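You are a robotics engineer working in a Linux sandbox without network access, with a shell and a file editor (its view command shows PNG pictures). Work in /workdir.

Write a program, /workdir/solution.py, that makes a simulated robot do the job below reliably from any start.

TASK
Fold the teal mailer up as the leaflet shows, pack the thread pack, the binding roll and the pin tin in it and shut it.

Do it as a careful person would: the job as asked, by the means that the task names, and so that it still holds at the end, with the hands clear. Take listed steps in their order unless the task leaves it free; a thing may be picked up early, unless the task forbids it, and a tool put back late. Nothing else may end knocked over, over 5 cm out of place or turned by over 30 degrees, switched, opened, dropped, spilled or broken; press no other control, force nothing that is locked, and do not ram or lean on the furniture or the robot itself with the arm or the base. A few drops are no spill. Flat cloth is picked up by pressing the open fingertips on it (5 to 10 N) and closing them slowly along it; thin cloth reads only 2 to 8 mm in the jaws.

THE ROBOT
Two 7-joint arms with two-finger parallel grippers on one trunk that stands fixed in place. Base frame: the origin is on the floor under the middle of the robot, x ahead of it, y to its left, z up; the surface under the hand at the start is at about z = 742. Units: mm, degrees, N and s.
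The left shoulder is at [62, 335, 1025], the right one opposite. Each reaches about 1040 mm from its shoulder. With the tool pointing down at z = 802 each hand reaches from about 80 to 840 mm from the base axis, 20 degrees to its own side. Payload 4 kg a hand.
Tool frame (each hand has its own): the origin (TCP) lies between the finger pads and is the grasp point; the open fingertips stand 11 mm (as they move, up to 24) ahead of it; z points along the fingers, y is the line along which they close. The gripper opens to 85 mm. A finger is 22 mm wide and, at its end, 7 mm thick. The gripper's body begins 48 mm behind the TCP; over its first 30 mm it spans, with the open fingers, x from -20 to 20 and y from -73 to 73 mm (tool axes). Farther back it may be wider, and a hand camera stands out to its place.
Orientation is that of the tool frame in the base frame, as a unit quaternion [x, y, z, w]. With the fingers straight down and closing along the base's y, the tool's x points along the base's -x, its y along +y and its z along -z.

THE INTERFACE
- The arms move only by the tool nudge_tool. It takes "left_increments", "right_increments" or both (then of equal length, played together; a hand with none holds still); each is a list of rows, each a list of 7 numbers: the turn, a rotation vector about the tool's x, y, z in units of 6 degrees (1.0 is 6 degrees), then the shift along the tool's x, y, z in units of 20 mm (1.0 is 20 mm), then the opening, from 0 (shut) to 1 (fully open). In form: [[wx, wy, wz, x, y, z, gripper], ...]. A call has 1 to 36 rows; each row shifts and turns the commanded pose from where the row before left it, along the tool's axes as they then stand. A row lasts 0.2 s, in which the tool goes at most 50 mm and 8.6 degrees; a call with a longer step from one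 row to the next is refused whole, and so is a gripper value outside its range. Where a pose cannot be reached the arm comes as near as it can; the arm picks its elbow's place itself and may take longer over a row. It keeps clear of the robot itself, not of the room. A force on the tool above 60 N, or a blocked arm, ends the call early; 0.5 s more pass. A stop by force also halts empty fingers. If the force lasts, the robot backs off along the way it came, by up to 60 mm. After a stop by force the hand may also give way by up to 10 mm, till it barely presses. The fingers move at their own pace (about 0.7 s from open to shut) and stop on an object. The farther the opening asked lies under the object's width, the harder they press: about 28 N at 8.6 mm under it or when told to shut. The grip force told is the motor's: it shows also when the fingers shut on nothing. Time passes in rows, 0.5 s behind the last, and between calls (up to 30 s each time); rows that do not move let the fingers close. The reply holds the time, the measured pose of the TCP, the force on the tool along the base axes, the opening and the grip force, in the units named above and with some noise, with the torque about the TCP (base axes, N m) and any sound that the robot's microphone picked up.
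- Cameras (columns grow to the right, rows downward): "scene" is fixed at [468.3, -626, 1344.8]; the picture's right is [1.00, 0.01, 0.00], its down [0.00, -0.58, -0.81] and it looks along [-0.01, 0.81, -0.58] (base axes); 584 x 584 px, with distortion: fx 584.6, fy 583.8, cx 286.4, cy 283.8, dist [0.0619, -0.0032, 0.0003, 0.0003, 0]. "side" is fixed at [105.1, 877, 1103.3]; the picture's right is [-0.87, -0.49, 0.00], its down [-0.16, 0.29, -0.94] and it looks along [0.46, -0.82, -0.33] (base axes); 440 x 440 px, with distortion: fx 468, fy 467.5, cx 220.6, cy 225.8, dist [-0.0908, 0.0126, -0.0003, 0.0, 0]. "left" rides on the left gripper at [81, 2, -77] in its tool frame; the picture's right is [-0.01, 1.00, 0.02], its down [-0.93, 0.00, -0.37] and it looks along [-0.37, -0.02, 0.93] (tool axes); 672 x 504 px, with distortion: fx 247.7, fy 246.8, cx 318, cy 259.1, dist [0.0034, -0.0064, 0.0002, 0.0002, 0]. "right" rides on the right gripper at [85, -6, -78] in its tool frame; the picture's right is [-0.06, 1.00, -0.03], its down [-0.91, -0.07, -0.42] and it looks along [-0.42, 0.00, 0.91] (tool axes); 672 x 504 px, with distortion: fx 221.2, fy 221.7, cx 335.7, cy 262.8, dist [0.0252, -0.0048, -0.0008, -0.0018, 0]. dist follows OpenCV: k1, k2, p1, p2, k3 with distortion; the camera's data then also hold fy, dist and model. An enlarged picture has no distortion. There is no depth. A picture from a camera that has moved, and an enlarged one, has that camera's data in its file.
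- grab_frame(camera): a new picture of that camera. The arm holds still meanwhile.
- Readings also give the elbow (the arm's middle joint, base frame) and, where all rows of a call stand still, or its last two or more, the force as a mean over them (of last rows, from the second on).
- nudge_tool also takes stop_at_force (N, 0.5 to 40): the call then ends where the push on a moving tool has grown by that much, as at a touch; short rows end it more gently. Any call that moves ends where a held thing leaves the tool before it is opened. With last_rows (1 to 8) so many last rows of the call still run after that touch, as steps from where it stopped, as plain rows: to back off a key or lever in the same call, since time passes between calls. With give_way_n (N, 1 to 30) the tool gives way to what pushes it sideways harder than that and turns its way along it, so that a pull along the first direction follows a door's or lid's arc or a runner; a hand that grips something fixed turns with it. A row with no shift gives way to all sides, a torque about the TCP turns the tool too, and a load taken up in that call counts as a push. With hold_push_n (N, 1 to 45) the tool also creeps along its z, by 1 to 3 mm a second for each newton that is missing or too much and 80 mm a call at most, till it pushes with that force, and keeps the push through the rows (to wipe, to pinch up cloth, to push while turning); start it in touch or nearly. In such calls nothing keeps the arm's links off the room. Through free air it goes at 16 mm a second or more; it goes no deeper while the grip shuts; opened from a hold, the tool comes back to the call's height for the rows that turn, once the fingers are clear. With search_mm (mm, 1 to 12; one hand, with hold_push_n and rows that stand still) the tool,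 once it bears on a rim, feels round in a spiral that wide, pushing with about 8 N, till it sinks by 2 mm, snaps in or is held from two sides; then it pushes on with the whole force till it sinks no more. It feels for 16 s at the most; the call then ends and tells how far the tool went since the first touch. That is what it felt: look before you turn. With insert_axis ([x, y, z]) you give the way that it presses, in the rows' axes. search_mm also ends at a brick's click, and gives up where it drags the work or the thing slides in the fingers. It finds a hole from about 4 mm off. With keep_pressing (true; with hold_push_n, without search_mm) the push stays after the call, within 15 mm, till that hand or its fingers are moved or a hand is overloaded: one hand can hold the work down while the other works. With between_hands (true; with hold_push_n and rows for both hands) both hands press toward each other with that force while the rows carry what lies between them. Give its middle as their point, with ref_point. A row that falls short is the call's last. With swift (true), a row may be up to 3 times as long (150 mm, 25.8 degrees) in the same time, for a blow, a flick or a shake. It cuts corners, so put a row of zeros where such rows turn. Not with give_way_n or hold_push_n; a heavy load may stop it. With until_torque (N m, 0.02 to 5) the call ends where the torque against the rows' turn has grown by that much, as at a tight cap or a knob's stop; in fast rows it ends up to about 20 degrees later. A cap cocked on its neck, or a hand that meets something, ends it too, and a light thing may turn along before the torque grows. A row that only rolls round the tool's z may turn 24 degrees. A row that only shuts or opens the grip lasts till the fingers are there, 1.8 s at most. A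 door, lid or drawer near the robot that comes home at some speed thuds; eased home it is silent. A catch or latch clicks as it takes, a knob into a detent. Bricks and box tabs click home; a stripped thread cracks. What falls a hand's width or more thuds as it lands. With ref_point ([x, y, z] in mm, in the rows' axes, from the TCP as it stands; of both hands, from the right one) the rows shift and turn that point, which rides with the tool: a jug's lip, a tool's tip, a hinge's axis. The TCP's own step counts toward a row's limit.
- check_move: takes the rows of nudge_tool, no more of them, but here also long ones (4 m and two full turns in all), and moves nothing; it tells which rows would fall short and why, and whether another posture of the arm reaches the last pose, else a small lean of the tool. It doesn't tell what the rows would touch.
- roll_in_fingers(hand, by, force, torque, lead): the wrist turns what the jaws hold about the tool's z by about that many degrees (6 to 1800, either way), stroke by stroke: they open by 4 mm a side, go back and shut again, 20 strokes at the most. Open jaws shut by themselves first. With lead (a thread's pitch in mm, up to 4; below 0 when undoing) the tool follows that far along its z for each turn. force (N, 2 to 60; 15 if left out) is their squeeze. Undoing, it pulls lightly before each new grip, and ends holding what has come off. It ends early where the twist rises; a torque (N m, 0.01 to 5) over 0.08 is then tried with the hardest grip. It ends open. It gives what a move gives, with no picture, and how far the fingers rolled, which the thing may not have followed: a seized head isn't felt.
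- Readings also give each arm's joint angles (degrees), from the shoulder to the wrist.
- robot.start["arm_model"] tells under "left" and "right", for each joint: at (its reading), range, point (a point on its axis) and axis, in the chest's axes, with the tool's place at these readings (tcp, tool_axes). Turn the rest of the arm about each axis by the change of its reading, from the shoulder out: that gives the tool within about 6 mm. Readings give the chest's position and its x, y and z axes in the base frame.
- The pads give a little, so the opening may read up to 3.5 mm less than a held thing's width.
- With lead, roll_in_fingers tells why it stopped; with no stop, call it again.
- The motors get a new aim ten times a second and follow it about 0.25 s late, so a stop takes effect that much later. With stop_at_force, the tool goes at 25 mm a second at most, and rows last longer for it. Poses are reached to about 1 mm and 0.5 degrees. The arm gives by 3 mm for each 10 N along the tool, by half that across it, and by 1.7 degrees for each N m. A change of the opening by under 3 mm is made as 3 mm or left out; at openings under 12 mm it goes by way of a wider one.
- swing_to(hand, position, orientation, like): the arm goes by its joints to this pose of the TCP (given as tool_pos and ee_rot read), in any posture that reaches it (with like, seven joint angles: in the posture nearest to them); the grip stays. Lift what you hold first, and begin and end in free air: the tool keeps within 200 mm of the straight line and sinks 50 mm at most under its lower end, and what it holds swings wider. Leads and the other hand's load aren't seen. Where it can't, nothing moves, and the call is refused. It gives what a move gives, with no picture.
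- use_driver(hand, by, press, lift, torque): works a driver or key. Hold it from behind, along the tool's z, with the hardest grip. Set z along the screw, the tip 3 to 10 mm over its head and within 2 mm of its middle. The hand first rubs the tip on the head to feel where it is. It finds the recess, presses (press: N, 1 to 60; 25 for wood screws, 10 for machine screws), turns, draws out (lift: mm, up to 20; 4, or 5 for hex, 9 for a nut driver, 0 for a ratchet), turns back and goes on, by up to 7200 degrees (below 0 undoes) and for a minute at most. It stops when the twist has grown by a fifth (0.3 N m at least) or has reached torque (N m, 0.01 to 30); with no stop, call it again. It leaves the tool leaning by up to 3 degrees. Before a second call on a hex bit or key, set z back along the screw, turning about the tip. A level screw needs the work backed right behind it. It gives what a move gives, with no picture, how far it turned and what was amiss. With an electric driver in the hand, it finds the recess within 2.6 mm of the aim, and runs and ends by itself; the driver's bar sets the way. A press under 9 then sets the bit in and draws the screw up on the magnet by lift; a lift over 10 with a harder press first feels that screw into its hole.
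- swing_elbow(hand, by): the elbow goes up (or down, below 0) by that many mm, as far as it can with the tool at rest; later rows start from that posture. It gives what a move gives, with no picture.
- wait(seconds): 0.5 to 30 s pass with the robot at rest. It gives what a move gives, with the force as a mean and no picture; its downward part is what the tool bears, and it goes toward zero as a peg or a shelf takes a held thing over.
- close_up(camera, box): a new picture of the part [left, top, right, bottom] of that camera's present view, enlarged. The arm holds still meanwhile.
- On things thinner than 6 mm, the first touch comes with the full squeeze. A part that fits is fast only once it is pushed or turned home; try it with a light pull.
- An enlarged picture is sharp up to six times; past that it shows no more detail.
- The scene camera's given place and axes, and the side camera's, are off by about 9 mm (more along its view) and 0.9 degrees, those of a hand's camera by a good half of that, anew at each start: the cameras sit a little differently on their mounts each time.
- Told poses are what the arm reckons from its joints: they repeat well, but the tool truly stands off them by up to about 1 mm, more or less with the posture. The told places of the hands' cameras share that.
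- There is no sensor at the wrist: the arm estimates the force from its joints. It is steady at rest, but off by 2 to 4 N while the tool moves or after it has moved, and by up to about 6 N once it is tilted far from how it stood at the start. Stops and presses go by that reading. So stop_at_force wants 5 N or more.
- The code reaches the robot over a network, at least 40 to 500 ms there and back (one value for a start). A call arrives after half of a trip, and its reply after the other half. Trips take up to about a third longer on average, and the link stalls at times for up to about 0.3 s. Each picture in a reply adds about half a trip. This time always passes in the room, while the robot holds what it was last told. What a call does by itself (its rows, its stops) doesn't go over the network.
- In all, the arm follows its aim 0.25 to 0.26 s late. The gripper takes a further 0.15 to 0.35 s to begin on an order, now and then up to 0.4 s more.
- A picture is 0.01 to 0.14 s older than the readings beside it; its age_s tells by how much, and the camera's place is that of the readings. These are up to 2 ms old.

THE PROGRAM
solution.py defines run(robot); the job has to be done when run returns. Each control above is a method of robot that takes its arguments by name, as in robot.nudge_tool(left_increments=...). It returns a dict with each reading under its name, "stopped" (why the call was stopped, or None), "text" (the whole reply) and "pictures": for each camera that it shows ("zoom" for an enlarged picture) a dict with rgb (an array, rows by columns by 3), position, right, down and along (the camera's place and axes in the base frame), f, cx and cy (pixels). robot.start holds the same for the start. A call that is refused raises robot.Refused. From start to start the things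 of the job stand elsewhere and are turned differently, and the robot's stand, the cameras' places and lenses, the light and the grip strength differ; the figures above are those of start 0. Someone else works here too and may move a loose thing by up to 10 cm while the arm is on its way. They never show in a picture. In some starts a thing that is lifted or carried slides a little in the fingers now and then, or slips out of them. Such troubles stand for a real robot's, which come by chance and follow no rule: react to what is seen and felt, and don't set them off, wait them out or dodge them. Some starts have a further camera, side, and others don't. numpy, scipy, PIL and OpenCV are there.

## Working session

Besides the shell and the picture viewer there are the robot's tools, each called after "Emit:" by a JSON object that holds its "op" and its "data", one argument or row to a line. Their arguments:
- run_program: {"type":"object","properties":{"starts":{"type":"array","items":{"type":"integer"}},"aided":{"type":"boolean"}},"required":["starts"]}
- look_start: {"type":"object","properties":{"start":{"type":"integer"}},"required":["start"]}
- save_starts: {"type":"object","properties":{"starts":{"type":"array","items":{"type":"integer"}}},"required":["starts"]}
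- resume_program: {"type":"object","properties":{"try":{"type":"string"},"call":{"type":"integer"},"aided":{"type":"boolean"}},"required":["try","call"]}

Start 0 reads:
clock: 0.0
left_tool_pos: [576.8, 398.6, 1002.9]
left_ee_rot: [0.0, 1.0, 0.0, 0.0]
left_contact_force: [0.0, 0.0, 0.0]
left_ft_torque: [0.0, 0.0, 0.0]
left_width: 85.0
left_finger_force: 0.0
left_joint angles: [24.9, 41.2, 64.7, 74.4, -36.6, 86.0, -144.1]
left_elbow: [318.9, 220.0, 1337.9]
right_tool_pos: [509.7, -188.8, 1048.1]
right_ee_rot: [0.0, 1.0, 0.0, 0.001]
right_contact_force: [0.0, 0.0, 0.0]
right_ft_torque: [0.0, 0.0, 0.0]
right_width: 85.0
right_finger_force: 0.1
right_joint angles: [-14.3, 32.2, -55.6, 76.3, 26.2, 84.6, 140.7]
right_elbow: [271.0, -392.0, 1384.1]
chest position: [0.1, 0.1, 1024.8]
chest axes: [[1.0, -0.0002, 0.0], [0.0002, 1.0, 0.0], [0.0, 0.0, 1.0]]
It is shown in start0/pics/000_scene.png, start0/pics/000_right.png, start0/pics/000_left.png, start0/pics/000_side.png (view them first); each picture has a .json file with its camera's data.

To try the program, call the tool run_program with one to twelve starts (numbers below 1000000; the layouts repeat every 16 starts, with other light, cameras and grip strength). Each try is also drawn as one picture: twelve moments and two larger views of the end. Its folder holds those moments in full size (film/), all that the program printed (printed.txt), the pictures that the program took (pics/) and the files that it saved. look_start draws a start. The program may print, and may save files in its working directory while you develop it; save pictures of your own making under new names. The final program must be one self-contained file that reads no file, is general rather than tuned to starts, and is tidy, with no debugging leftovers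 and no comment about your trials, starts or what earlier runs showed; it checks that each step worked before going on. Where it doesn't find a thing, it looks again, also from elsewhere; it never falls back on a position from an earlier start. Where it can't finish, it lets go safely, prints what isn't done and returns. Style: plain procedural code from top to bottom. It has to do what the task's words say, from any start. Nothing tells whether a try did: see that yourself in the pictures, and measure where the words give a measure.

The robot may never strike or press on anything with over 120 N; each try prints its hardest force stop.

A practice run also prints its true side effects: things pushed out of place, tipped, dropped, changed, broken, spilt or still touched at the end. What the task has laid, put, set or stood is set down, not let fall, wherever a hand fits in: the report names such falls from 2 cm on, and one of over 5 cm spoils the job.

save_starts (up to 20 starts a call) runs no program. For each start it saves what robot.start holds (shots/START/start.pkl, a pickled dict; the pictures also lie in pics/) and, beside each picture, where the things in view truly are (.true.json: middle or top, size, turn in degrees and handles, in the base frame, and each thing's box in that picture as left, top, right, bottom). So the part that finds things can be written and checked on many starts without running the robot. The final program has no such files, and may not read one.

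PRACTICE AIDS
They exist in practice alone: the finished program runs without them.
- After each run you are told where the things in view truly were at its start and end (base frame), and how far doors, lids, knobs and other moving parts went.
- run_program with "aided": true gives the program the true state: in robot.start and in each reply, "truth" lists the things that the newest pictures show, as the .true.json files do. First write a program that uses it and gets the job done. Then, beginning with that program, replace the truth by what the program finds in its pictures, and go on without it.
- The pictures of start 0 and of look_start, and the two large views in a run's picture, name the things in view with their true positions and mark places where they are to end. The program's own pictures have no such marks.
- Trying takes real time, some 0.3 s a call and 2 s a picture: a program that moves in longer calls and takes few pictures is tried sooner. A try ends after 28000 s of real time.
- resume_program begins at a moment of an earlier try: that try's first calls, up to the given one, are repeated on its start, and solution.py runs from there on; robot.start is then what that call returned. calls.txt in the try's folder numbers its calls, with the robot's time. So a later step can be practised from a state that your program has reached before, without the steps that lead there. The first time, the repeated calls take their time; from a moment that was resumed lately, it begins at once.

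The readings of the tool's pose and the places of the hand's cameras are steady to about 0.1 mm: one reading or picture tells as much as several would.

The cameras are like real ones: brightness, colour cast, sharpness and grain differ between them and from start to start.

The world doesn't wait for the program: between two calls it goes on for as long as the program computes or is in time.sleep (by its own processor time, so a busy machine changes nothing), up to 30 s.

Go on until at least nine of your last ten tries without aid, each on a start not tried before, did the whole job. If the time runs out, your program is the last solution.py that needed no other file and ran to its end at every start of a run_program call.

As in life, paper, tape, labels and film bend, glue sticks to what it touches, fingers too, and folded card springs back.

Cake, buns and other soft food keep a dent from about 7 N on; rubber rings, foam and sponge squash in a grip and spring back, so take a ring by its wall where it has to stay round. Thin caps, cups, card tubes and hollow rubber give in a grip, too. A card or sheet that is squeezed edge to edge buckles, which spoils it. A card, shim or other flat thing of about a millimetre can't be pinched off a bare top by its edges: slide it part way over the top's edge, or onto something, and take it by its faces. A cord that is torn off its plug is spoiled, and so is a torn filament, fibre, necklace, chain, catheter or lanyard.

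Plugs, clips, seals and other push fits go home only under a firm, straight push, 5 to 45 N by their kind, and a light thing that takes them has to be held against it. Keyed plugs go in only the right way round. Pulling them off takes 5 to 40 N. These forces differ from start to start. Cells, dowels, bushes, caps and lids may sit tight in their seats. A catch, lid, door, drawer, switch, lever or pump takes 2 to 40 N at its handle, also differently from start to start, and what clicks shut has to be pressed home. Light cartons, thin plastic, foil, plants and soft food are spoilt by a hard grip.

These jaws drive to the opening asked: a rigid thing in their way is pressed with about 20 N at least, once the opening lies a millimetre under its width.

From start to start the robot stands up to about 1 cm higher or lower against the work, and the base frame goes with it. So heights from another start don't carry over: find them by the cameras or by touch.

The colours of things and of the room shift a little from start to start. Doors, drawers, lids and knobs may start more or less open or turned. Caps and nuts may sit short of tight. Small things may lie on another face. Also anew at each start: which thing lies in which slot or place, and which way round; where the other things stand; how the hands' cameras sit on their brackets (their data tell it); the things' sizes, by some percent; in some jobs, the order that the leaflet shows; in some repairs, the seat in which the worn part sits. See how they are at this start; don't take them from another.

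```bash
cd /workdir; ls -laR . | head -50; cat start0/pics/*.json; nproc; free -g; python3 -c "import cv2, scipy, numpy; print(cv2.__version__, scipy.__version__, numpy.__version__)"
```

```text
.:
total 16
drwxr-xr-x  4 agent agent 4096 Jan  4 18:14 .
drwxr-xr-x 22 root  root  4096 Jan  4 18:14 ..
drwxr-xr-x  2 agent agent 4096 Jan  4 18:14 pics
drwxr-xr-x  3 agent agent 4096 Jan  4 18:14 start0

./pics:
total 8
drwxr-xr-x 2 agent agent 4096 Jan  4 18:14 .
drwxr-xr-x 4 agent agent 4096 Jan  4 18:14 ..

./start0:
total 12
drwxr-xr-x 3 agent agent 4096 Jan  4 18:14 .
drwxr-xr-x 4 agent agent 4096 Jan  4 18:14 ..
drwxr-xr-x 2 agent agent 4096 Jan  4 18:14 pics

./start0/pics:
total 1644
drwxr-xr-x 2 agent agent   4096 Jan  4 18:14 .
drwxr-xr-x 3 agent agent   4096 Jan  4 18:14 ..
-rw-r--r-- 1 agent agent    276 Jan  1  1970 000_left.json
-rw-r--r-- 1 agent agent 456232 Jan  1  1970 000_left.png
-rw-r--r-- 1 agent agent    278 Jan  1  1970 000_right.json
-rw-r--r-- 1 agent agent 451402 Jan  1  1970 000_right.png
-rw-r--r-- 1 agent agent    268 Jan  1  1970 000_scene.json
-rw-r--r-- 1 agent agent 427588 Jan  1  1970 000_scene.png
-rw-r--r-- 1 agent agent    272 Jan  1  1970 000_side.json
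-rw-r--r-- 1 agent agent 314270 Jan  1  1970 000_side.png
{"position": [495.3, 400.3, 1077.7], "right": [0.0106, 0.9998, -0.0183], "down": [0.9305, -0.0031, 0.3663], "along": [0.3663, -0.0209, -0.9303], "f": 247.7, "cx": 318.0, "cy": 259.1, "fy": 246.8, "dist": [0.0034, -0.0064, 0.0002, 0.0002, 0], "model": "radial", "age_s": 0.023}{"position": [425.7, -194.2, 1126.4], "right": [0.0619, 0.9977, 0.0266], "down": [0.9056, -0.0673, 0.4187], "along": [0.4195, -0.0018, -0.9078], "f": 221.2, "cx": 335.7, "cy": 262.8, "fy": 221.7, "dist": [0.0252, -0.0048, -0.0008, -0.0018, 0], "model": "radial", "age_s": 0.024}{"position": [468.3, -626.0, 1344.8], "right": [1.0, 0.0073, 0.0], "down": [0.0043, -0.583, -0.8124], "along": [-0.006, 0.8124, -0.583], "f": 584.6, "cx": 286.4, "cy": 283.8, "fy": 583.8, "dist": [0.0619, -0.0032, 0.0003, 0.0003, 0], "model": "radial", "age_s": 0.038}{"position": [105.1, 877.0, 1103.3], "right": [-0.8734, -0.487, 0.0], "down": [-0.1604, 0.2877, -0.9442], "along": [0.4598, -0.8247, -0.3294], "f": 468.0, "cx": 220.6, "cy": 225.8, "fy": 467.5, "dist": [-0.0908, 0.0126, -0.0003, 0.0, 0], "model": "radial", "age_s": 0.022}2
               total        used        free      shared  buff/cache   available
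Mem:               3           0           3           0           0           3
Swap:              0           0           0
4.12.0 1.16.1 2.3.5
```

View /workdir/start0/pics/000_scene.png

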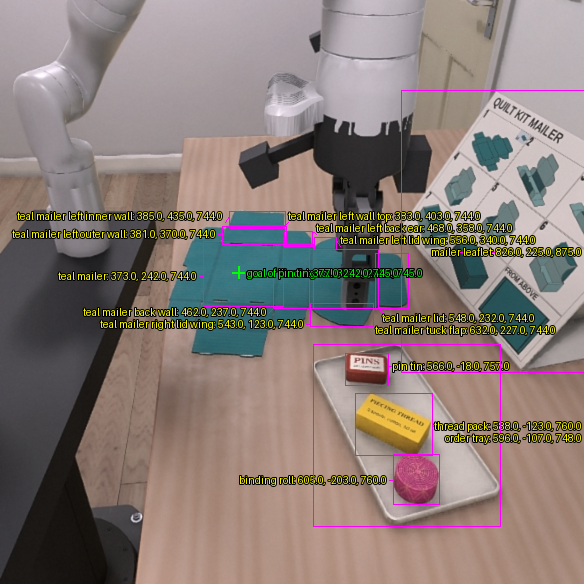

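View /workdir/start0/pics/000_right.png

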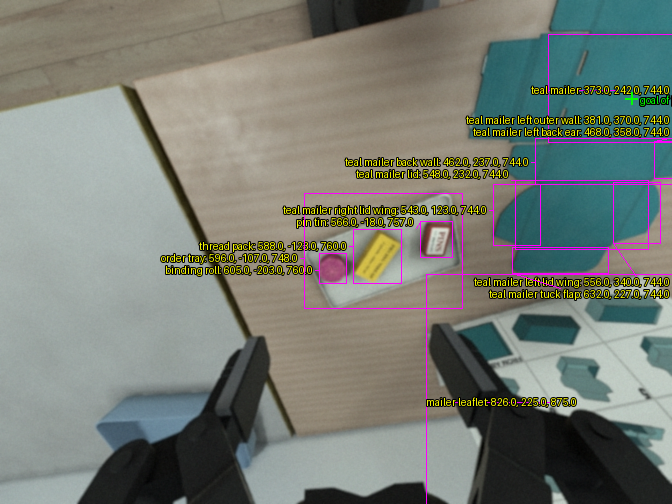

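View /workdir/start0/pics/000_left.png

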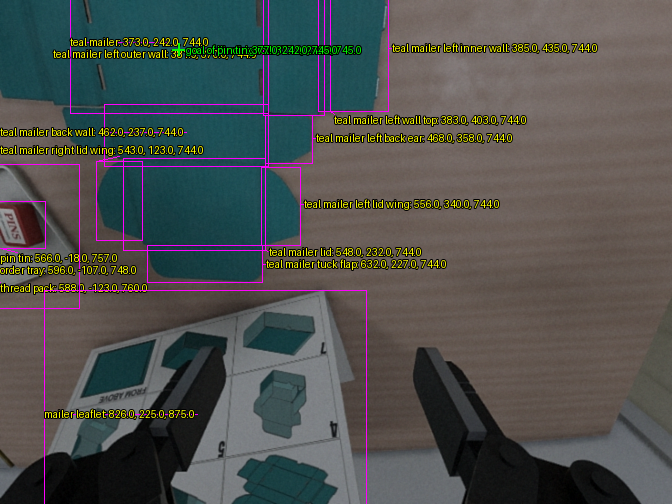

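View /workdir/start0/pics/000_side.png

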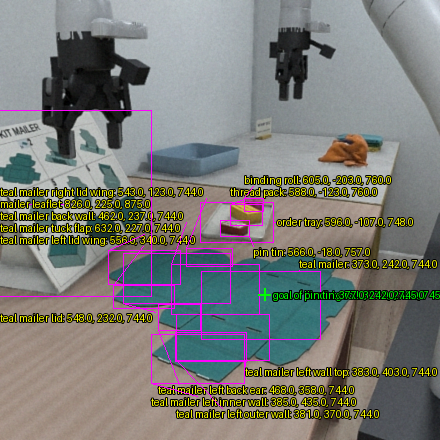

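Emit:
{"op": "save_starts", "data": {
  "starts": [0,1,2,3,4,5,6,7,8,9,10,11,12,13,14,15]
}}

```text
shots/0: start.pkl, pics/000_scene.true.json, pics/000_right.true.json, pics/000_left.true.json, pics/000_side.true.json
shots/1: start.pkl, pics/000_scene.true.json, pics/000_right.true.json, pics/000_left.true.json, pics/000_side.true.json
shots/2: start.pkl, pics/000_scene.true.json, pics/000_right.true.json, pics/000_left.true.json, pics/000_side.true.json
shots/3: start.pkl, pics/000_scene.true.json, pics/000_right.true.json, pics/000_left.true.json, pics/000_side.true.json
shots/4: start.pkl, pics/000_scene.true.json, pics/000_right.true.json, pics/000_left.true.json, pics/000_side.true.json
shots/5: start.pkl, pics/000_scene.true.json, pics/000_right.true.json, pics/000_left.true.json, pics/000_side.true.json
shots/6: start.pkl, pics/000_scene.true.json, pics/000_right.true.json, pics/000_left.true.json, pics/000_side.true.json
shots/7: start.pkl, pics/000_scene.true.json, pics/000_right.true.json, pics/000_left.true.json, pics/000_side.true.json
shots/8: start.pkl, pics/000_scene.true.json, pics/000_right.true.json, pics/000_left.true.json, pics/000_side.true.json
shots/9: start.pkl, pics/000_scene.true.json, pics/000_right.true.json, pics/000_left.true.json, pics/000_side.true.json
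shots/10: start.pkl, pics/000_scene.true.json, pics/000_right.true.json, pics/000_left.true.json, pics/000_side.true.json
shots/11: start.pkl, pics/000_scene.true.json, pics/000_right.true.json, pics/000_left.true.json, pics/000_side.true.json
shots/12: start.pkl, pics/000_scene.true.json, pics/000_right.true.json, pics/000_left.true.json, pics/000_side.true.json
shots/13: start.pkl, pics/000_scene.true.json, pics/000_right.true.json, pics/000_left.true.json, pics/000_side.true.json
shots/14: start.pkl, pics/000_scene.true.json, pics/000_right.true.json, pics/000_left.true.json, pics/000_side.true.json
shots/15: start.pkl, pics/000_scene.true.json, pics/000_right.true.json, pics/000_left.true.json, pics/000_side.true.json
```

```bash
cd /workdir; ls shots/0 shots/0/pics; cat shots/0/pics/000_scene.true.json; echo; python3 -c "
import pickle
s=pickle.load(open('shots/0/start.pkl','rb'))
for k,v in s.items():
    if k=='pictures':
        for c,p in v.items(): print(c,{a:(b.shape if a=='rgb' else b) for a,b in p.items()})
    else: print(k,':',v)
"
```

```text
shots/0:
pics
start.pkl

shots/0/pics:
000_left.json
000_left.png
000_left.true.json
000_right.json
000_right.png
000_right.true.json
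000_scene.json
000_scene.png
000_scene.true.json
000_side.json
000_side.png
000_side.true.json
{"time_s": 0.0, "things": [{"name": "teal mailer", "centre": [373.0, 242.0, 744.0], "size": [196.0, 118.0, 3.0], "yaw": -93.0, "tilt": 0, "foot_top_z": [742.0, 745.0], "box": [203, 241, 283, 306]}, {"name": "thread pack", "centre": [588.0, -123.0, 760.0], "size": [85.0, 42.0, 29.0], "yaw": -33.0, "tilt": 0, "foot_top_z": [746.0, 775.0], "box": [355, 393, 432, 455]}, {"name": "teal mailer inside", "top": [377.0, 242.0, 745.0], "size": [152.0, 91.0], "yaw": -93.0}, {"name": "binding roll", "centre": [605.0, -203.0, 760.0], "size": [49.0, 49.0, 28.0], "yaw": 21.0, "tilt": 0, "foot_top_z": [746.0, 774.0], "box": [393, 454, 439, 504]}, {"name": "pin tin", "centre": [566.0, -18.0, 757.0], "size": [58.0, 38.0, 21.0], "yaw": -5.0, "tilt": 0, "foot_top_z": [746.0, 767.0], "box": [345, 353, 388, 385]}, {"name": "teal mailer left lid wing", "centre": [556.0, 340.0, 744.0], "handles": [[570.0, 360.0, 744.0]], "moves": "turns", "axis": [1.0, -0.06, 0.0], "pivot": [552.0, 319.0, 744.0], "now": 0.0, "shut_open": [90.0, 0.0], "box": [314, 237, 336, 249]}, {"name": "teal mailer left back ear", "centre": [468.0, 358.0, 744.0], "handles": [[465.0, 379.0, 744.0]], "moves": "turns", "axis": [1.0, -0.06, 0.0], "pivot": [468.0, 332.0, 744.0], "now": 0.0, "shut_open": [90.0, 0.0], "box": [284, 231, 312, 246]}, {"name": "teal mailer lid", "centre": [548.0, 232.0, 744.0], "moves": "turns", "axis": [-0.06, -1.0, 0.0], "pivot": [491.0, 235.0, 744.0], "now": -0.0, "shut_open": [90.0, 0.0], "box": [309, 249, 378, 308]}, {"name": "teal mailer tuck flap", "centre": [632.0, 227.0, 744.0], "handles": [[650.0, 226.0, 744.0]], "moves": "turns", "axis": [-0.06, -1.0, 0.0], "pivot": [605.0, 228.0, 744.0], "now": -0.0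, "shut_open": [90.0, 0.0], "box": [375, 253, 408, 308]}, {"name": "teal mailer left wall top", "centre": [383.0, 403.0, 744.0], "moves": "turns", "axis": [1.0, -0.06, 0.0], "pivot": [383.0, 399.0, 744.0], "now": 0.0, "shut_open": [90.0, 0.0], "box": [229, 225, 284, 228]}, {"name": "teal mailer left inner wall", "centre": [385.0, 435.0, 744.0], "handles": [[386.0, 456.0, 744.0]], "moves": "turns", "axis": [1.0, -0.06, 0.0], "pivot": [383.0, 406.0, 744.0], "now": 0.0, "shut_open": [90.0, 0.0], "box": [229, 211, 285, 226]}, {"name": "order tray", "centre": [596.0, -107.0, 748.0], "size": [144.0, 266.0, 12.0], "yaw": -162.0, "tilt": 0, "foot_top_z": [742.0, 754.0], "box": [313, 344, 500, 526]}, {"name": "teal mailer left outer wall", "centre": [381.0, 370.0, 744.0], "moves": "turns", "axis": [1.0, -0.06, 0.0], "pivot": [379.0, 340.0, 744.0], "now": -0.0, "shut_open": [90.0, 0.0], "box": [222, 226, 286, 244]}, {"name": "teal mailer back wall", "centre": [462.0, 237.0, 744.0], "moves": "turns", "axis": [-0.06, -1.0, 0.0], "pivot": [432.0, 239.0, 744.0], "now": -0.0, "shut_open": [90.0, 0.0], "box": [273, 244, 313, 308]}, {"name": "mailer leaflet", "centre": [826.0, 225.0, 875.0], "size": [420.0, 193.0, 265.0], "yaw": -74.0, "tilt": 0, "foot_top_z": [742.0, 1008.0], "box": [401, 90, 591, 372]}, {"name": "teal mailer right lid wing", "centre": [543.0, 123.0, 744.0], "handles": [[554.0, 102.0, 744.0]], "moves": "turns", "axis": [-1.0, 0.06, 0.0], "pivot": [542.0, 145.0, 744.0], "now": 0.0, "shut_open": [90.0, 0.0], "box": [310, 303, 373, 326]}]}
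stopped : None
text : clock: 0.0
left_tool_pos: [576.8, 398.6, 1002.9]
left_ee_rot: [0.0, 1.0, 0.0, 0.0]
left_contact_force: [0.0, 0.0, 0.0]
left_ft_torque: [0.0, 0.0, 0.0]
left_width: 85.0
left_finger_force: 0.0
left_joint angles: [24.9, 41.2, 64.7, 74.4, -36.6, 86.0, -144.1]
left_elbow: [318.9, 220.0, 1337.9]
right_tool_pos: [509.7, -188.8, 1048.1]
right_ee_rot: [0.0, 1.0, 0.0, 0.001]
right_contact_force: [0.0, 0.0, 0.0]
right_ft_torque: [0.0, 0.0, 0.0]
right_width: 85.0
right_finger_force: 0.1
right_joint angles: [-14.3, 32.2, -55.6, 76.3, 26.2, 84.6, 140.7]
right_elbow: [271.0, -392.0, 1384.1]
chest position: [0.1, 0.1, 1024.8]
chest axes: [[1.0, -0.0002, 0.0], [0.0002, 1.0, 0.0], [0.0, 0.0, 1.0]]
clock : 0.0
left_tool_pos : [576.8, 398.6, 1002.9]
left_ee_rot : [0.0, 1.0, 0.0, 0.0]
left_contact_force : [0.0, 0.0, 0.0]
left_ft_torque : [0.0, 0.0, 0.0]
left_width : 85.0
left_finger_force : 0.0
left_joint angles : [24.9, 41.2, 64.7, 74.4, -36.6, 86.0, -144.1]
left_elbow : [318.9, 220.0, 1337.9]
right_tool_pos : [509.7, -188.8, 1048.1]
right_ee_rot : [0.0, 1.0, 0.0, 0.001]
right_contact_force : [0.0, 0.0, 0.0]
right_ft_torque : [0.0, 0.0, 0.0]
right_width : 85.0
right_finger_force : 0.1
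right_joint angles : [-14.3, 32.2, -55.6, 76.3, 26.2, 84.6, 140.7]
right_elbow : [271.0, -392.0, 1384.1]
chest position : [0.1, 0.1, 1024.8]
chest axes : [[1.0, -0.0002, 0.0], [0.0002, 1.0, 0.0], [0.0, 0.0, 1.0]]
scene {'position': array([ 468.3, -626. , 1344.8]), 'right': array([1.    , 0.0073, 0.    ]), 'down': array([ 0.0043, -0.583 , -0.8124]), 'along': array([-0.006 ,  0.8124, -0.583 ]), 'f': 584.6, 'cx': 286.4, 'cy': 283.8, 'fy': 583.8, 'dist': array([ 0.0619, -0.0032,  0.0003,  0.0003,  0.    ]), 'model': 'radial', 'age_s': 0.038, 'rgb': (584, 584, 3)}
right {'position': array([ 425.7, -194.2, 1126.4]), 'right': array([0.0619, 0.9977, 0.0266]), 'down': array([ 0.9056, -0.0673,  0.4187]), 'along': array([ 0.4195, -0.0018, -0.9078]), 'f': 221.2, 'cx': 335.7, 'cy': 262.8, 'fy': 221.7, 'dist': array([ 0.0252, -0.0048, -0.0008, -0.0018,  0.    ]), 'model': 'radial', 'age_s': 0.024, 'rgb': (504, 672, 3)}
left {'position': array([ 495.3,  400.3, 1077.7]), 'right': array([ 0.0106,  0.9998, -0.0183]), 'down': array([ 0.9305, -0.0031,  0.3663]), 'along': array([ 0.3663, -0.0209, -0.9303]), 'f': 247.7, 'cx': 318.0, 'cy': 259.1, 'fy': 246.8, 'dist': array([ 0.0034, -0.0064,  0.0002,  0.0002,  0.    ]), 'model': 'radial', 'age_s': 0.023, 'rgb': (504, 672, 3)}
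side {'position': array([ 105.1,  877. , 1103.3]), 'right': array([-0.8734, -0.487 ,  0.    ]), 'down': array([-0.1604,  0.2877, -0.9442]), 'along': array([ 0.4598, -0.8247, -0.3294]), 'f': 468.0, 'cx': 220.6, 'cy': 225.8, 'fy': 467.5, 'dist': array([-0.0908,  0.0126, -0.0003,  0.    ,  0.    ]), 'model': 'radial', 'age_s': 0.022, 'rgb': (440, 440, 3)}
arm_model : {'left': {'at': [24.88, 41.21, 64.66, 74.36, -36.64, 86.03, -144.12], 'range': [[-175.0, 175.0], [-126.0, 126.0], [-175.0, 175.0], [2.0, 145.0], [-175.0, 175.0], [-117.0, 117.0], [-175.0, 175.0]], 'point': [[60.0, 330.0, -128.4], [62.3, 334.9, 0.0], [190.7, 282.3, 158.3], [319.2, 219.7, 312.7], [490.5, 337.2, 294.6], [576.3, 399.0, 287.4], [576.4, 398.9, 119.9]], 'axis': [[0.0, 0.0, -1.0], [0.4207, 0.9072, 0.0], [0.5977, -0.2772, 0.7523], [-0.4368, 0.6743, 0.5954], [0.8086, 0.5844, -0.0687], [-0.5858, 0.8105, 0.0001], [0.0004, 0.0004, -1.0]], 'slides': [False, False, False, False, False, False, False], 'tcp': [576.5, 399.0, -22.1], 'tool_axes': [[-1.0, 0.0004, -0.0004], [0.0004, 1.0, 0.0004], [0.0004, 0.0004, -1.0]]}, 'right': {'at': [-14.32, 32.15, -55.55, 76.35, 26.15, 84.61, 140.7], 'range': [[-175.0, 175.0], [-126.0, 126.0], [-175.0, 175.0], [2.0, 145.0], [-175.0, 175.0], [-117.0, 117.0], [-175.0, 175.0]], 'point': [[60.0, -330.0, -128.4], [58.7, -335.2, 0.0], [165.6, -369.1, 178.1], [270.6, -392.2, 359.0], [427.9, -256.2, 342.5], [509.4, -189.3, 332.7], [509.5, -189.0, 165.3]], 'axis': [[0.0, 0.0, 1.0], [0.2473, 0.9689, 0.0], [-0.5156, 0.1316, -0.8466], [-0.5366, 0.7207, 0.4389], [-0.7708, -0.6303, 0.0926], [-0.633, 0.7741, 0.0], [-0.001, -0.0008, 1.0]], 'slides': [False, False, False, False, False, False, False], 'tcp': [509.6, -188.9, 23.2], 'tool_axes': [[-1.0, 0.0004, -0.001], [0.0004, 1.0, 0.0008], [0.001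, 0.0008, -1.0]]}}
```

```bash
cd /workdir; python3 -c "
import cv2,numpy as np
ims=[cv2.resize(cv2.imread(f'shots/{i}/pics/000_scene.png'),(480,480)) for i in range(16)]
cv2.imwrite('pics/all_scene.jpg',np.vstack([np.hstack(ims[i*4:i*4+4]) for i in range(4)]))
"
```

```text
(no output)
```

View /workdir/pics/all_scene.jpg

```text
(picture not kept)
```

```bash
cd /workdir; cat > tr.py <<'E'
import json,glob,pickle
def truth(i):
    d={}
    for f in glob.glob(f'shots/{i}/pics/*.true.json'):
        for t in json.load(open(f))['things']: d[t['name']]=t
    return d
if __name__=='__main__':
    names=set()
    for i in range(16):
        d=truth(i); names|=set(d)
        s=pickle.load(open(f'shots/{i}/start.pkl','rb'))
        print(i,'L',s['left_tool_pos'],'R',s['right_tool_pos'],s['chest position'])
        for n in ['teal mailer','mailer leaflet','order tray','thread pack','binding roll','pin tin']:
            t=d.get(n)
            if t: print('   ',n,[int(v) for v in t['centre']],[int(v) for v in t['size']],t['yaw'],end=';')
        print()
    print(names)
    for n,t in truth(1).items():
        t.pop('box',0);print(t)
E
python3 tr.py
cat > solution.py <<'E'
def run(robot):
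    robot.close_up(camera='scene', box=[0,60,300,360])
    robot.close_up(camera='scene', box=[0,130,150,280])
    robot.close_up(camera='scene', box=[100,80,250,230])
    robot.close_up(camera='scene', box=[50,190,200,340])
    robot.close_up(camera='scene', box=[120,230,430,540])
E
```

```text
0 L [576.8, 398.6, 1002.9] R [509.7, -188.8, 1048.1] [0.1, 0.1, 1024.8]
    teal mailer [373, 242, 744] [196, 118, 3] -93.0;    mailer leaflet [826, 225, 875] [420, 193, 265] -74.0;    order tray [596, -107, 748] [144, 266, 12] -162.0;    thread pack [588, -123, 760] [85, 42, 29] -33.0;    binding roll [605, -203, 760] [49, 49, 28] 21.0;    pin tin [566, -18, 757] [58, 38, 21] -5.0;
1 L [427.4, 169.7, 1056.5] R [424.0, -176.1, 1073.0] [-0.0, -0.0, 1024.8]
    teal mailer [460, 225, 751] [196, 118, 3] -78.0;    thread pack [643, -171, 768] [84, 41, 29] -175.0;    binding roll [655, -231, 768] [52, 52, 29] 104.0;    pin tin [641, -81, 763] [67, 43, 19] -148.0;
2 L [489.8, 235.5, 990.6] R [516.1, -168.6, 1026.7] [0.1, -0.0, 1024.8]
    teal mailer [508, 198, 750] [196, 118, 3] -62.0;    thread pack [717, -111, 767] [81, 40, 29] 3.0;    binding roll [669, -43, 768] [48, 48, 31] 106.0;    pin tin [738, -194, 762] [65, 42, 21] -176.0;
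3 L [450.9, 90.0, 1044.0] R [534.0, -432.2, 1027.9] [-0.0, 0.1, 1024.9]
    teal mailer [364, 142, 748] [196, 118, 3] -98.0;    thread pack [386, -296, 763] [83, 41, 26] 17.0;    binding roll [375, -198, 766] [51, 51, 32] -148.0;    pin tin [390, -376, 760] [62, 40, 19] -9.0;
4 L [489.2, 237.3, 1022.4] R [435.6, -147.1, 1053.6] [-0.0, -0.1, 1024.9]
    teal mailer [395, 230, 749] [196, 118, 3] -90.0;    order tray [530, -163, 754] [137, 262, 12] -166.0;    thread pack [518, -163, 765] [80, 39, 27] 132.0;    binding roll [540, -265, 766] [49, 49, 30] 70.0;    pin tin [510, -61, 761] [65, 42, 19] -174.0;
5 L [517.2, 268.7, 1038.6] R [494.2, -226.4, 1032.2] [0.1, 0.0, 1025.0]
    teal mailer [504, 264, 741] [196, 118, 3] -95.0;    order tray [565, -187, 745] [134, 243, 12] -142.0;    thread pack [571, -193, 757] [90, 44, 27] 55.0;    binding roll [632, -238, 759] [47, 47, 32] -116.0;    pin tin [504, -144, 753] [59, 38, 19] -132.0;
6 L [472.7, 268.7, 1072.1] R [450.6, -92.6, 1042.4] [-0.1, -0.0, 1025.0]
    teal mailer [351, 244, 734] [196, 118, 3] -84.0;    order tray [547, -145, 738] [134, 275, 11] 22.0;    thread pack [541, -157, 751] [81, 40, 30] -113.0;    binding roll [507, -60, 751] [50, 50, 31] -70.0;    pin tin [594, -213, 746] [60, 39, 20] 120.0;
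7 L [423.5, 179.0, 1074.6] R [514.2, -175.4, 1005.7] [-0.1, -0.1, 1024.8]
    teal mailer [410, 214, 743] [196, 118, 3] -68.0;    order tray [452, -179, 748] [144, 270, 12] -87.0;    thread pack [445, -199, 760] [91, 45, 27] 147.0;    binding roll [556, -164, 762] [47, 47, 31] 24.0;    pin tin [350, -173, 756] [58, 37, 20] -118.0;
8 L [496.4, 221.2, 995.6] R [513.7, -176.7, 1010.4] [0.1, 0.1, 1024.8]
    teal mailer [464, 245, 736] [196, 118, 3] -113.0;    order tray [499, -159, 741] [136, 252, 12] -22.0;    thread pack [501, -150, 752] [82, 41, 27] -41.0;    binding roll [543, -82, 754] [52, 52, 30] 30.0;    pin tin [462, -234, 749] [66, 42, 20] -32.0;
9 L [538.1, 76.0, 1015.0] R [463.9, -284.2, 1011.4] [-0.1, -0.2, 1024.7]
    teal mailer [437, 127, 735] [196, 118, 3] -90.0;    order tray [567, -289, 740] [132, 263, 12] -164.0;    thread pack [554, -288, 750] [91, 45, 26] -147.0;    binding roll [571, -364, 752] [48, 48, 29] -133.0;    pin tin [522, -218, 748] [57, 37, 20] -62.0;
10 L [507.7, 194.1, 1023.7] R [501.8, -207.8, 1052.7] [0.1, -0.2, 1024.9]
    teal mailer [413, 226, 743] [196, 118, 3] -99.0;    order tray [566, -155, 747] [151, 256, 11] -175.0;    thread pack [560, -183, 759] [83, 41, 28] 26.0;    binding roll [567, -251, 759] [52, 52, 29] -147.0;    pin tin [572, -58, 756] [61, 39, 22] 1.0;
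11 L [529.1, 124.3, 990.3] R [472.0, -269.7, 1032.1] [0.1, 0.2, 1024.9]
    teal mailer [362, 111, 751] [196, 118, 3] -100.0;    order tray [530, -220, 756] [147, 273, 12] 38.0;    thread pack [530, -220, 769] [86, 43, 30] 132.0;    binding roll [467, -155, 770] [49, 49, 32] 57.0;    pin tin [583, -300, 764] [66, 42, 20] -160.0;
12 L [488.8, 237.7, 982.3] R [421.8, -183.3, 1086.6] [-0.1, 0.2, 1024.7]
    teal mailer [370, 194, 748] [196, 118, 3] -83.0;    thread pack [542, -142, 764] [80, 39, 28] 8.0;    binding roll [564, -206, 764] [49, 49, 29] 162.0;    pin tin [548, -74, 759] [64, 42, 18] 48.0;
13 L [463.6, 284.1, 1047.5] R [527.3, -133.0, 982.6] [0.0, 0.1, 1024.8]
    teal mailer [420, 277, 751] [196, 118, 3] -85.0;    order tray [419, -176, 756] [136, 246, 12] 4.0;    thread pack [429, -182, 768] [87, 43, 29] 173.0;    binding roll [412, -84, 769] [51, 51, 31] 24.0;    pin tin [415, -257, 764] [59, 38, 21] -63.0;
14 L [454.7, 69.5, 1088.1] R [545.0, -436.1, 1020.2] [-0.0, -0.1, 1024.6]
    teal mailer [429, 46, 751] [196, 118, 3] -58.0;    order tray [549, -275, 755] [135, 246, 11] 83.0;    thread pack [541, -284, 766] [79, 39, 27] -114.0;    binding roll [474, -287, 769] [52, 52, 31] 25.0;    pin tin [629, -303, 763] [64, 41, 19] -27.0;
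15 L [432.1, 157.4, 1052.8] R [486.4, -243.8, 1008.7] [-0.2, -0.0, 1024.7]
    teal mailer [457, 170, 744] [196, 118, 3] -66.0;    order tray [392, -186, 748] [131, 272, 12] 3.0;    thread pack [405, -175, 761] [83, 41, 28] -93.0;    binding roll [396, -93, 762] [50, 50, 30] 36.0;    pin tin [373, -267, 756] [61, 39, 20] 144.0;
{'thread pack', 'teal mailer inside', 'teal mailer right front ear', 'order tray', 'teal mailer right back ear', 'binding roll', 'teal mailer right inner wall', 'teal mailer', 'teal mailer left front ear', 'teal mailer back wall', 'mailer leaflet', 'teal mailer left back ear', 'teal mailer right wall top', 'pin tin', 'teal mailer left lid wing', 'teal mailer left inner wall', 'teal mailer left wall top', 'teal mailer tuck flap', 'teal mailer right outer wall', 'teal mailer lid', 'teal mailer right lid wing', 'teal mailer left outer wall', 'teal mailer front wall'}
{'name': 'teal mailer', 'centre': [460.0, 225.0, 751.0], 'size': [196.0, 118.0, 3.0], 'yaw': -78.0, 'tilt': 0, 'foot_top_z': [750.0, 753.0]}
{'name': 'thread pack', 'centre': [643.0, -171.0, 768.0], 'size': [84.0, 41.0, 29.0], 'yaw': -175.0, 'tilt': 0, 'foot_top_z': [754.0, 782.0]}
{'name': 'teal mailer inside', 'top': [464.0, 225.0, 753.0], 'size': [152.0, 91.0], 'yaw': -78.0}
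{'name': 'binding roll', 'centre': [655.0, -231.0, 768.0], 'size': [52.0, 52.0, 29.0], 'yaw': 104.0, 'tilt': 0, 'foot_top_z': [754.0, 783.0]}
{'name': 'pin tin', 'centre': [641.0, -81.0, 763.0], 'size': [67.0, 43.0, 19.0], 'yaw': -148.0, 'tilt': 0, 'foot_top_z': [754.0, 773.0]}
{'name': 'teal mailer front wall', 'centre': [373.0, 207.0, 751.0], 'moves': 'turns', 'axis': [-0.2, 0.98, 0.0], 'pivot': [402.0, 213.0, 751.0], 'now': -0.0, 'shut_open': [90.0, 0.0]}
{'name': 'teal mailer right front ear', 'centre': [399.0, 89.0, 751.0], 'handles': [[407.0, 69.0, 751.0]], 'moves': 'turns', 'axis': [-0.98, -0.2, 0.0], 'pivot': [391.0, 114.0, 751.0], 'now': -0.0, 'shut_open': [90.0, 0.0]}
{'name': 'teal mailer right outer wall', 'centre': [485.0, 99.0, 751.0], 'moves': 'turns', 'axis': [-0.98, -0.2, 0.0], 'pivot': [480.0, 128.0, 751.0], 'now': -0.0, 'shut_open': [90.0, 0.0]}
{'name': 'teal mailer right wall top', 'centre': [492.0, 67.0, 751.0], 'moves': 'turns', 'axis': [-0.98, -0.2, 0.0], 'pivot': [491.0, 70.0, 751.0], 'now': 0.0, 'shut_open': [90.0, 0.0]}
{'name': 'teal mailer back wall', 'centre': [547.0, 242.0, 751.0], 'moves': 'turns', 'axis': [0.2, -0.98, 0.0], 'pivot': [518.0, 236.0, 751.0], 'now': -0.0, 'shut_open': [90.0, 0.0]}
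{'name': 'teal mailer right back ear', 'centre': [570.0, 123.0, 751.0], 'handles': [[570.0, 102.0, 751.0]], 'moves': 'turns', 'axis': [-0.98, -0.2, 0.0], 'pivot': [566.0, 149.0, 751.0], 'now': 0.0, 'shut_open': [90.0, 0.0]}
{'name': 'teal mailer right inner wall', 'centre': [498.0, 35.0, 751.0], 'handles': [[503.0, 14.0, 751.0]], 'moves': 'turns', 'axis': [-0.98, -0.2, 0.0], 'pivot': [493.0, 64.0, 751.0], 'now': 0.0, 'shut_open': [90.0, 0.0]}
{'name': 'teal mailer left front ear', 'centre': [350.0, 326.0, 751.0], 'handles': [[350.0, 347.0, 751.0]], 'moves': 'turns', 'axis': [0.98, 0.2, 0.0], 'pivot': [354.0, 300.0, 751.0], 'now': -0.0, 'shut_open': [90.0, 0.0]}
{'name': 'teal mailer left outer wall', 'centre': [434.0, 350.0, 751.0], 'moves': 'turns', 'axis': [0.98, 0.2, 0.0], 'pivot': [440.0, 321.0, 751.0], 'now': -0.0, 'shut_open': [90.0, 0.0]}
{'name': 'teal mailer left wall top', 'centre': [428.0, 382.0, 751.0], 'moves': 'turns', 'axis': [0.98, 0.2, 0.0], 'pivot': [429.0, 379.0, 751.0], 'now': 0.0, 'shut_open': [90.0, 0.0]}
{'name': 'teal mailer left back ear', 'centre': [521.0, 361.0, 751.0], 'handles': [[513.0, 380.0, 751.0]], 'moves': 'turns', 'axis': [0.98, 0.2, 0.0], 'pivot': [528.0, 335.0, 751.0], 'now': 0.0, 'shut_open': [90.0, 0.0]}
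```

Emit:
{"op": "run_program", "data": {
  "starts": [7]
}}

```text
start 7: the program ran to its end; ended at 3 s after 5 calls; force stops 0; side effects: none; picture: runs/002_start7/film.png
truly, at the start (base frame, mm): teal mailer middle [410.0, 214.0, 743.0], turned -68.0 degrees; thread pack middle [445.0, -199.0, 760.0], turned 147.0 degrees; teal mailer inside top [414.0, 216.0, 745.0], turned -68.0 degrees; binding roll middle [556.0, -164.0, 762.0], turned 24.0 degrees; pin tin middle [350.0, -173.0, 756.0], turned -118.0 degrees; order tray middle [452.0, -179.0, 748.0], turned -87.0 degrees; teal mailer right inner wall middle [482.0, 35.0, 743.0], turned to 0.0 degrees (shut 90.0, open 0.0); teal mailer right outer wall middle [457.0, 95.0, 743.0], turned to -0.0 degrees (shut 90.0, open 0.0); teal mailer front wall middle [328.0, 182.0, 743.0], turned to 0.0 degrees (shut 90.0, open 0.0); teal mailer back wall middle [493.0, 247.0, 743.0], turned to -0.0 degrees (shut 90.0, open 0.0); teal mailer right front ear middle [374.0, 70.0, 743.0], turned to -0.0 degrees (shut 90.0, open 0.0); teal mailer right back ear middle [536.0, 134.0, 743.0], turned to 0.0 degrees (shut 90.0, open 0.0); teal mailer right wall top middle [470.0, 65.0, 743.0], turned to 0.0 degrees (shut 90.0, open 0.0); teal mailer left outer wall middle [363.0, 333.0, 743.0], turned to -0.0 degrees (shut 90.0, open 0.0); teal mailer lid middle [573.0, 279.0, 743.0], turned to -0.0 degrees (shut 90.0, open 0.0); teal mailer left front ear middle [284.0, 295.0, 743.0], turned to -0.0 degrees (shut 90.0, open 0.0)
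truly, at the end (base frame, mm): teal mailer middle [410.0, 214.0, 743.0], turned -68.0 degrees; thread pack middle [445.0, -199.0, 760.0], turned 147.0 degrees; teal mailer inside top [414.0, 216.0, 745.0], turned -68.0 degrees; binding roll middle [556.0, -164.0, 762.0], turned 24.0 degrees; pin tin middle [350.0, -173.0, 756.0], turned -118.0 degrees; order tray middle [452.0, -179.0, 748.0], turned -87.0 degrees; teal mailer right inner wall middle [482.0, 35.0, 743.0], turned to 0.0 degrees (shut 90.0, open 0.0); teal mailer right outer wall middle [457.0, 95.0, 743.0], turned to -0.0 degrees (shut 90.0, open 0.0); teal mailer front wall middle [328.0, 182.0, 743.0], turned to 0.0 degrees (shut 90.0, open 0.0); teal mailer back wall middle [493.0, 247.0, 743.0], turned to -0.0 degrees (shut 90.0, open 0.0); teal mailer right front ear middle [374.0, 70.0, 743.0], turned to -0.0 degrees (shut 90.0, open 0.0); teal mailer right back ear middle [536.0, 134.0, 743.0], turned to 0.0 degrees (shut 90.0, open 0.0); teal mailer right wall top middle [470.0, 65.0, 743.0], turned to 0.0 degrees (shut 90.0, open 0.0); teal mailer left outer wall middle [363.0, 333.0, 743.0], turned to -0.0 degrees (shut 90.0, open 0.0); teal mailer lid middle [573.0, 279.0, 743.0], turned to -0.0 degrees (shut 90.0, open 0.0); teal mailer left front ear middle [284.0, 295.0, 743.0], turned to -0.0 degrees (shut 90.0, open 0.0)
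truly, parts that move: teal mailer right inner wall turns from 90 (shut) to 0 (open) degrees: 0 at the start, 0 to 0 on the way, 0 at the end; teal mailer right outer wall turns from 90 (shut) to 0 (open) degrees: -0 at the start, -0 to -0 on the way, -0 at the end; teal mailer front wall turns from 90 (shut) to 0 (open) degrees: 0 at the start, 0 to 0 on the way, 0 at the end; teal mailer back wall turns from 90 (shut) to 0 (open) degrees: -0 at the start, -0 to -0 on the way, -0 at the end; teal mailer right front ear turns from 90 (shut) to 0 (open) degrees: -0 at the start, -0 to -0 on the way, -0 at the end; teal mailer right back ear turns from 90 (shut) to 0 (open) degrees: 0 at the start, 0 to 0 on the way, 0 at the end; teal mailer right wall top turns from 90 (shut) to 0 (open) degrees: 0 at the start, 0 to 0 on the way, 0 at the end; teal mailer left outer wall turns from 90 (shut) to 0 (open) degrees: -0 at the start, -0 to -0 on the way, -0 at the end
```

```bash
cd /workdir; ls -R runs/002_start7; cat runs/002_start7/calls.txt; cat runs/002_start7/pics/*zoom.json; python3 -c "
import cv2,glob,numpy as np
f=sorted(glob.glob('runs/002_start7/pics/*zoom*.png'));print([cv2.imread(x).shape for x in f])
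ims=[cv2.imread(x) for x in f]
cv2.imwrite('pics/a.jpg',np.vstack([np.hstack(ims[0:2]),np.hstack(ims[2:4])]))"
```

```text
runs/002_start7:
calls.txt
film
film.png
pics
printed.txt
solution.py

runs/002_start7/film:
00_0s.png
01_0s.png
02_0s.png
03_0s.png
04_0s.png
05_0s.png
06_3s.png
07_3s.png
08_3s.png
09_3s.png
10_3s.png
11_3s.png

runs/002_start7/pics:
000_left.json
000_left.png
000_right.json
000_right.png
000_scene.json
000_scene.png
000_side.json
000_side.png
001_zoom.json
001_zoom.png
002_zoom.json
002_zoom.png
003_zoom.json
003_zoom.png
004_zoom.json
004_zoom.png
005_zoom.json
005_zoom.png
1 0.3 s close_up
2 1.0 s close_up
3 1.6 s close_up
4 2.3 s close_up
5 2.9 s close_up
{"position": [47.7, 729.2, 1405.0], "right": [-0.7776, -0.6288, 0.0], "down": [-0.4028, 0.4981, -0.7679], "along": [0.4828, -0.5971, -0.6406], "f": 1210.0, "cx": 572.8, "cy": 473.8, "age_s": 0.093}{"position": [47.7, 729.2, 1405.0], "right": [-0.7776, -0.6288, 0.0], "down": [-0.4028, 0.4981, -0.7679], "along": [0.4828, -0.5971, -0.6406], "f": 2417.2, "cx": 1145.4, "cy": 676.2, "age_s": 0.083}{"position": [47.7, 729.2, 1405.0], "right": [-0.7776, -0.6288, 0.0], "down": [-0.4028, 0.4981, -0.7679], "along": [0.4828, -0.5971, -0.6406], "f": 2411.8, "cx": 758.1, "cy": 869.6, "age_s": 0.089}{"position": [47.7, 729.2, 1405.0], "right": [-0.7776, -0.6288, 0.0], "down": [-0.4028, 0.4981, -0.7679], "along": [0.4828, -0.5971, -0.6406], "f": 2407.8, "cx": 951.1, "cy": 443.1, "age_s": 0.092}{"position": [47.7, 729.2, 1405.0], "right": [-0.7776, -0.6288, 0.0], "down": [-0.4028, 0.4981, -0.7679], "along": [0.4828, -0.5971, -0.6406], "f": 1165.4, "cx": 329.1, "cy": 140.4, "age_s": 0.089}[(584, 584, 3), (584, 584, 3), (584, 584, 3), (584, 584, 3), (584, 584, 3)]
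```

View /workdir/pics/a.jpg

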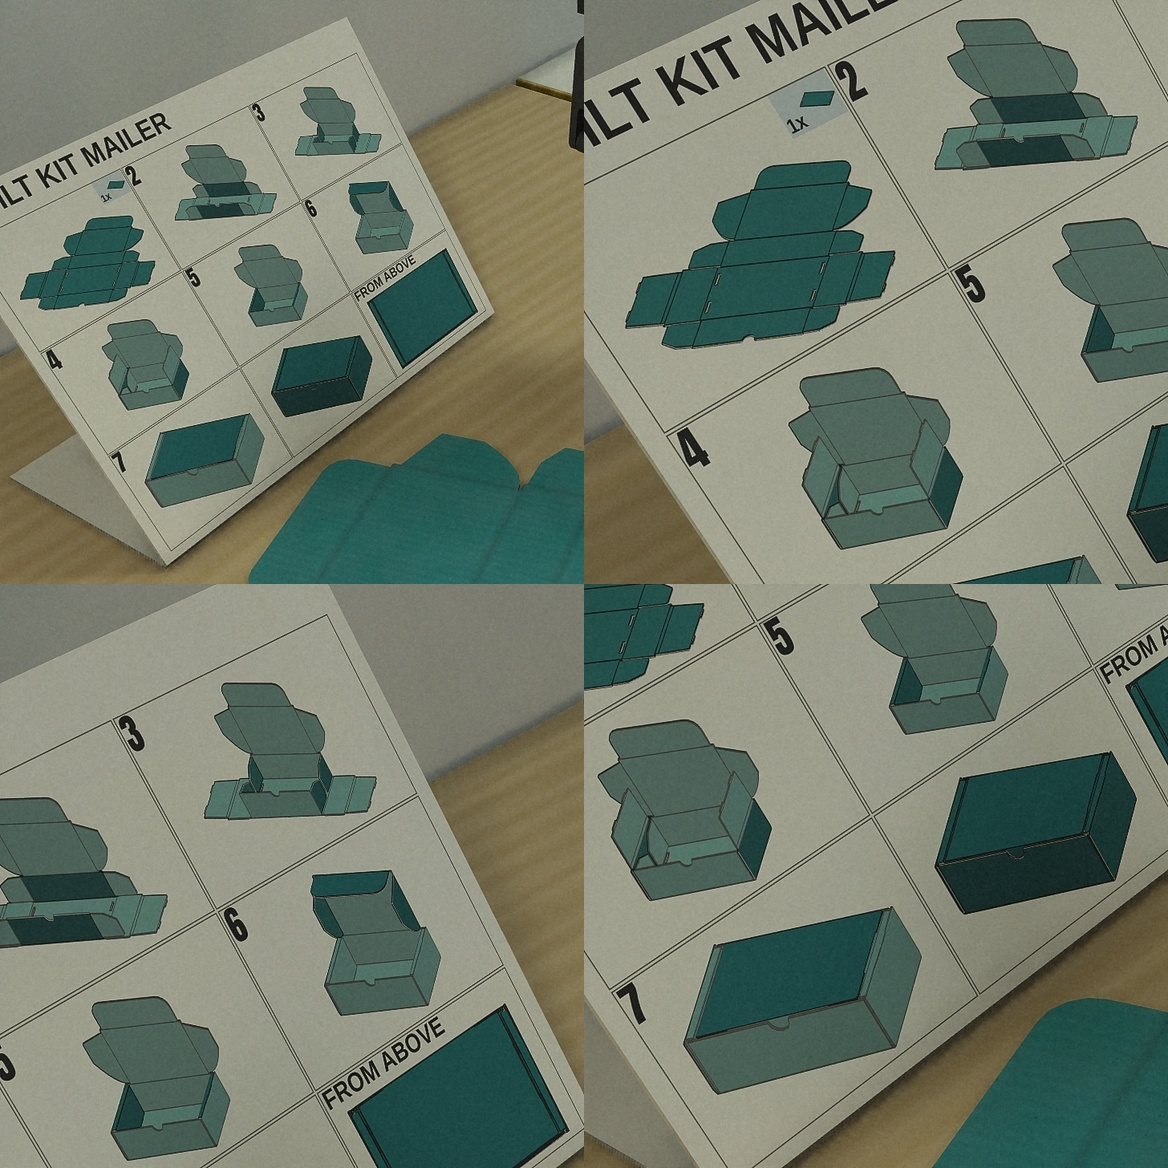

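```bash
cd /workdir; pip list 2>/dev/null | head -40
cat > solution.py <<'E'
import numpy as np, time
from scipy.spatial.transform import Rotation as Rot
def run(robot):
    st=robot.start
    def pose(h): return np.array(st[h+'_tool_pos'],float), Rot.from_quat(st[h+'_ee_rot'])
    def go(h,p,R,g):
        nonlocal st
        p0,R0=pose(h)
        rv=(R0.inv()*R).as_rotvec()
        n=int(max(1,np.ceil(np.linalg.norm(p-p0)/35),np.ceil(np.degrees(np.linalg.norm(rv))/8)))
        rows=[];Rc=R0
        for i in range(n):
            d=Rc.inv().apply((p-p0)/n)
            rows.append(list(np.degrees(rv)/n/6)+list(d/20)+[g])
            Rc=Rc*Rot.from_rotvec(rv/n)
        t=time.time()
        st=robot.nudge_tool(**{h+'_increments':rows})
        print(time.time()-t,p,st['text'],list(st['pictures']),[k for k in st], len(st.get('truth',[])))
    T={t['name']:t for t in st['truth']}
    print(T['teal mailer'])
    c=np.array(T['teal mailer']['centre']);a=T['teal mailer']['yaw']+90
    M=Rot.from_euler('z',a,degrees=True)
    D=Rot.from_quat([0,1,0,0])
    go('left',c+M.apply([110,0,200]),M*Rot.from_euler('y',22,degrees=True)*D,1)
    r=robot.grab_frame(camera='left'); print(r['text'],r['truth'])
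    for b in ([130,60,350,280],[300,60,520,280],[130,230,350,450],[300,230,520,450]):
        robot.close_up(camera='left',box=b)
    go('left',np.array([450,100,900]),D,0)
    go('right',np.array([450,-100,900]),Rot.from_euler('z',90,degrees=True)*D,1)
    robot.grab_frame(camera='scene');robot.grab_frame(camera='side')
    r=robot.wait(seconds=0.5); print(r['text'],r.get('truth'))
    print(robot.check_move(left_increments=[[0,0,0,0,-1,0,0]]*9))
E
```

```text
(no output)
```

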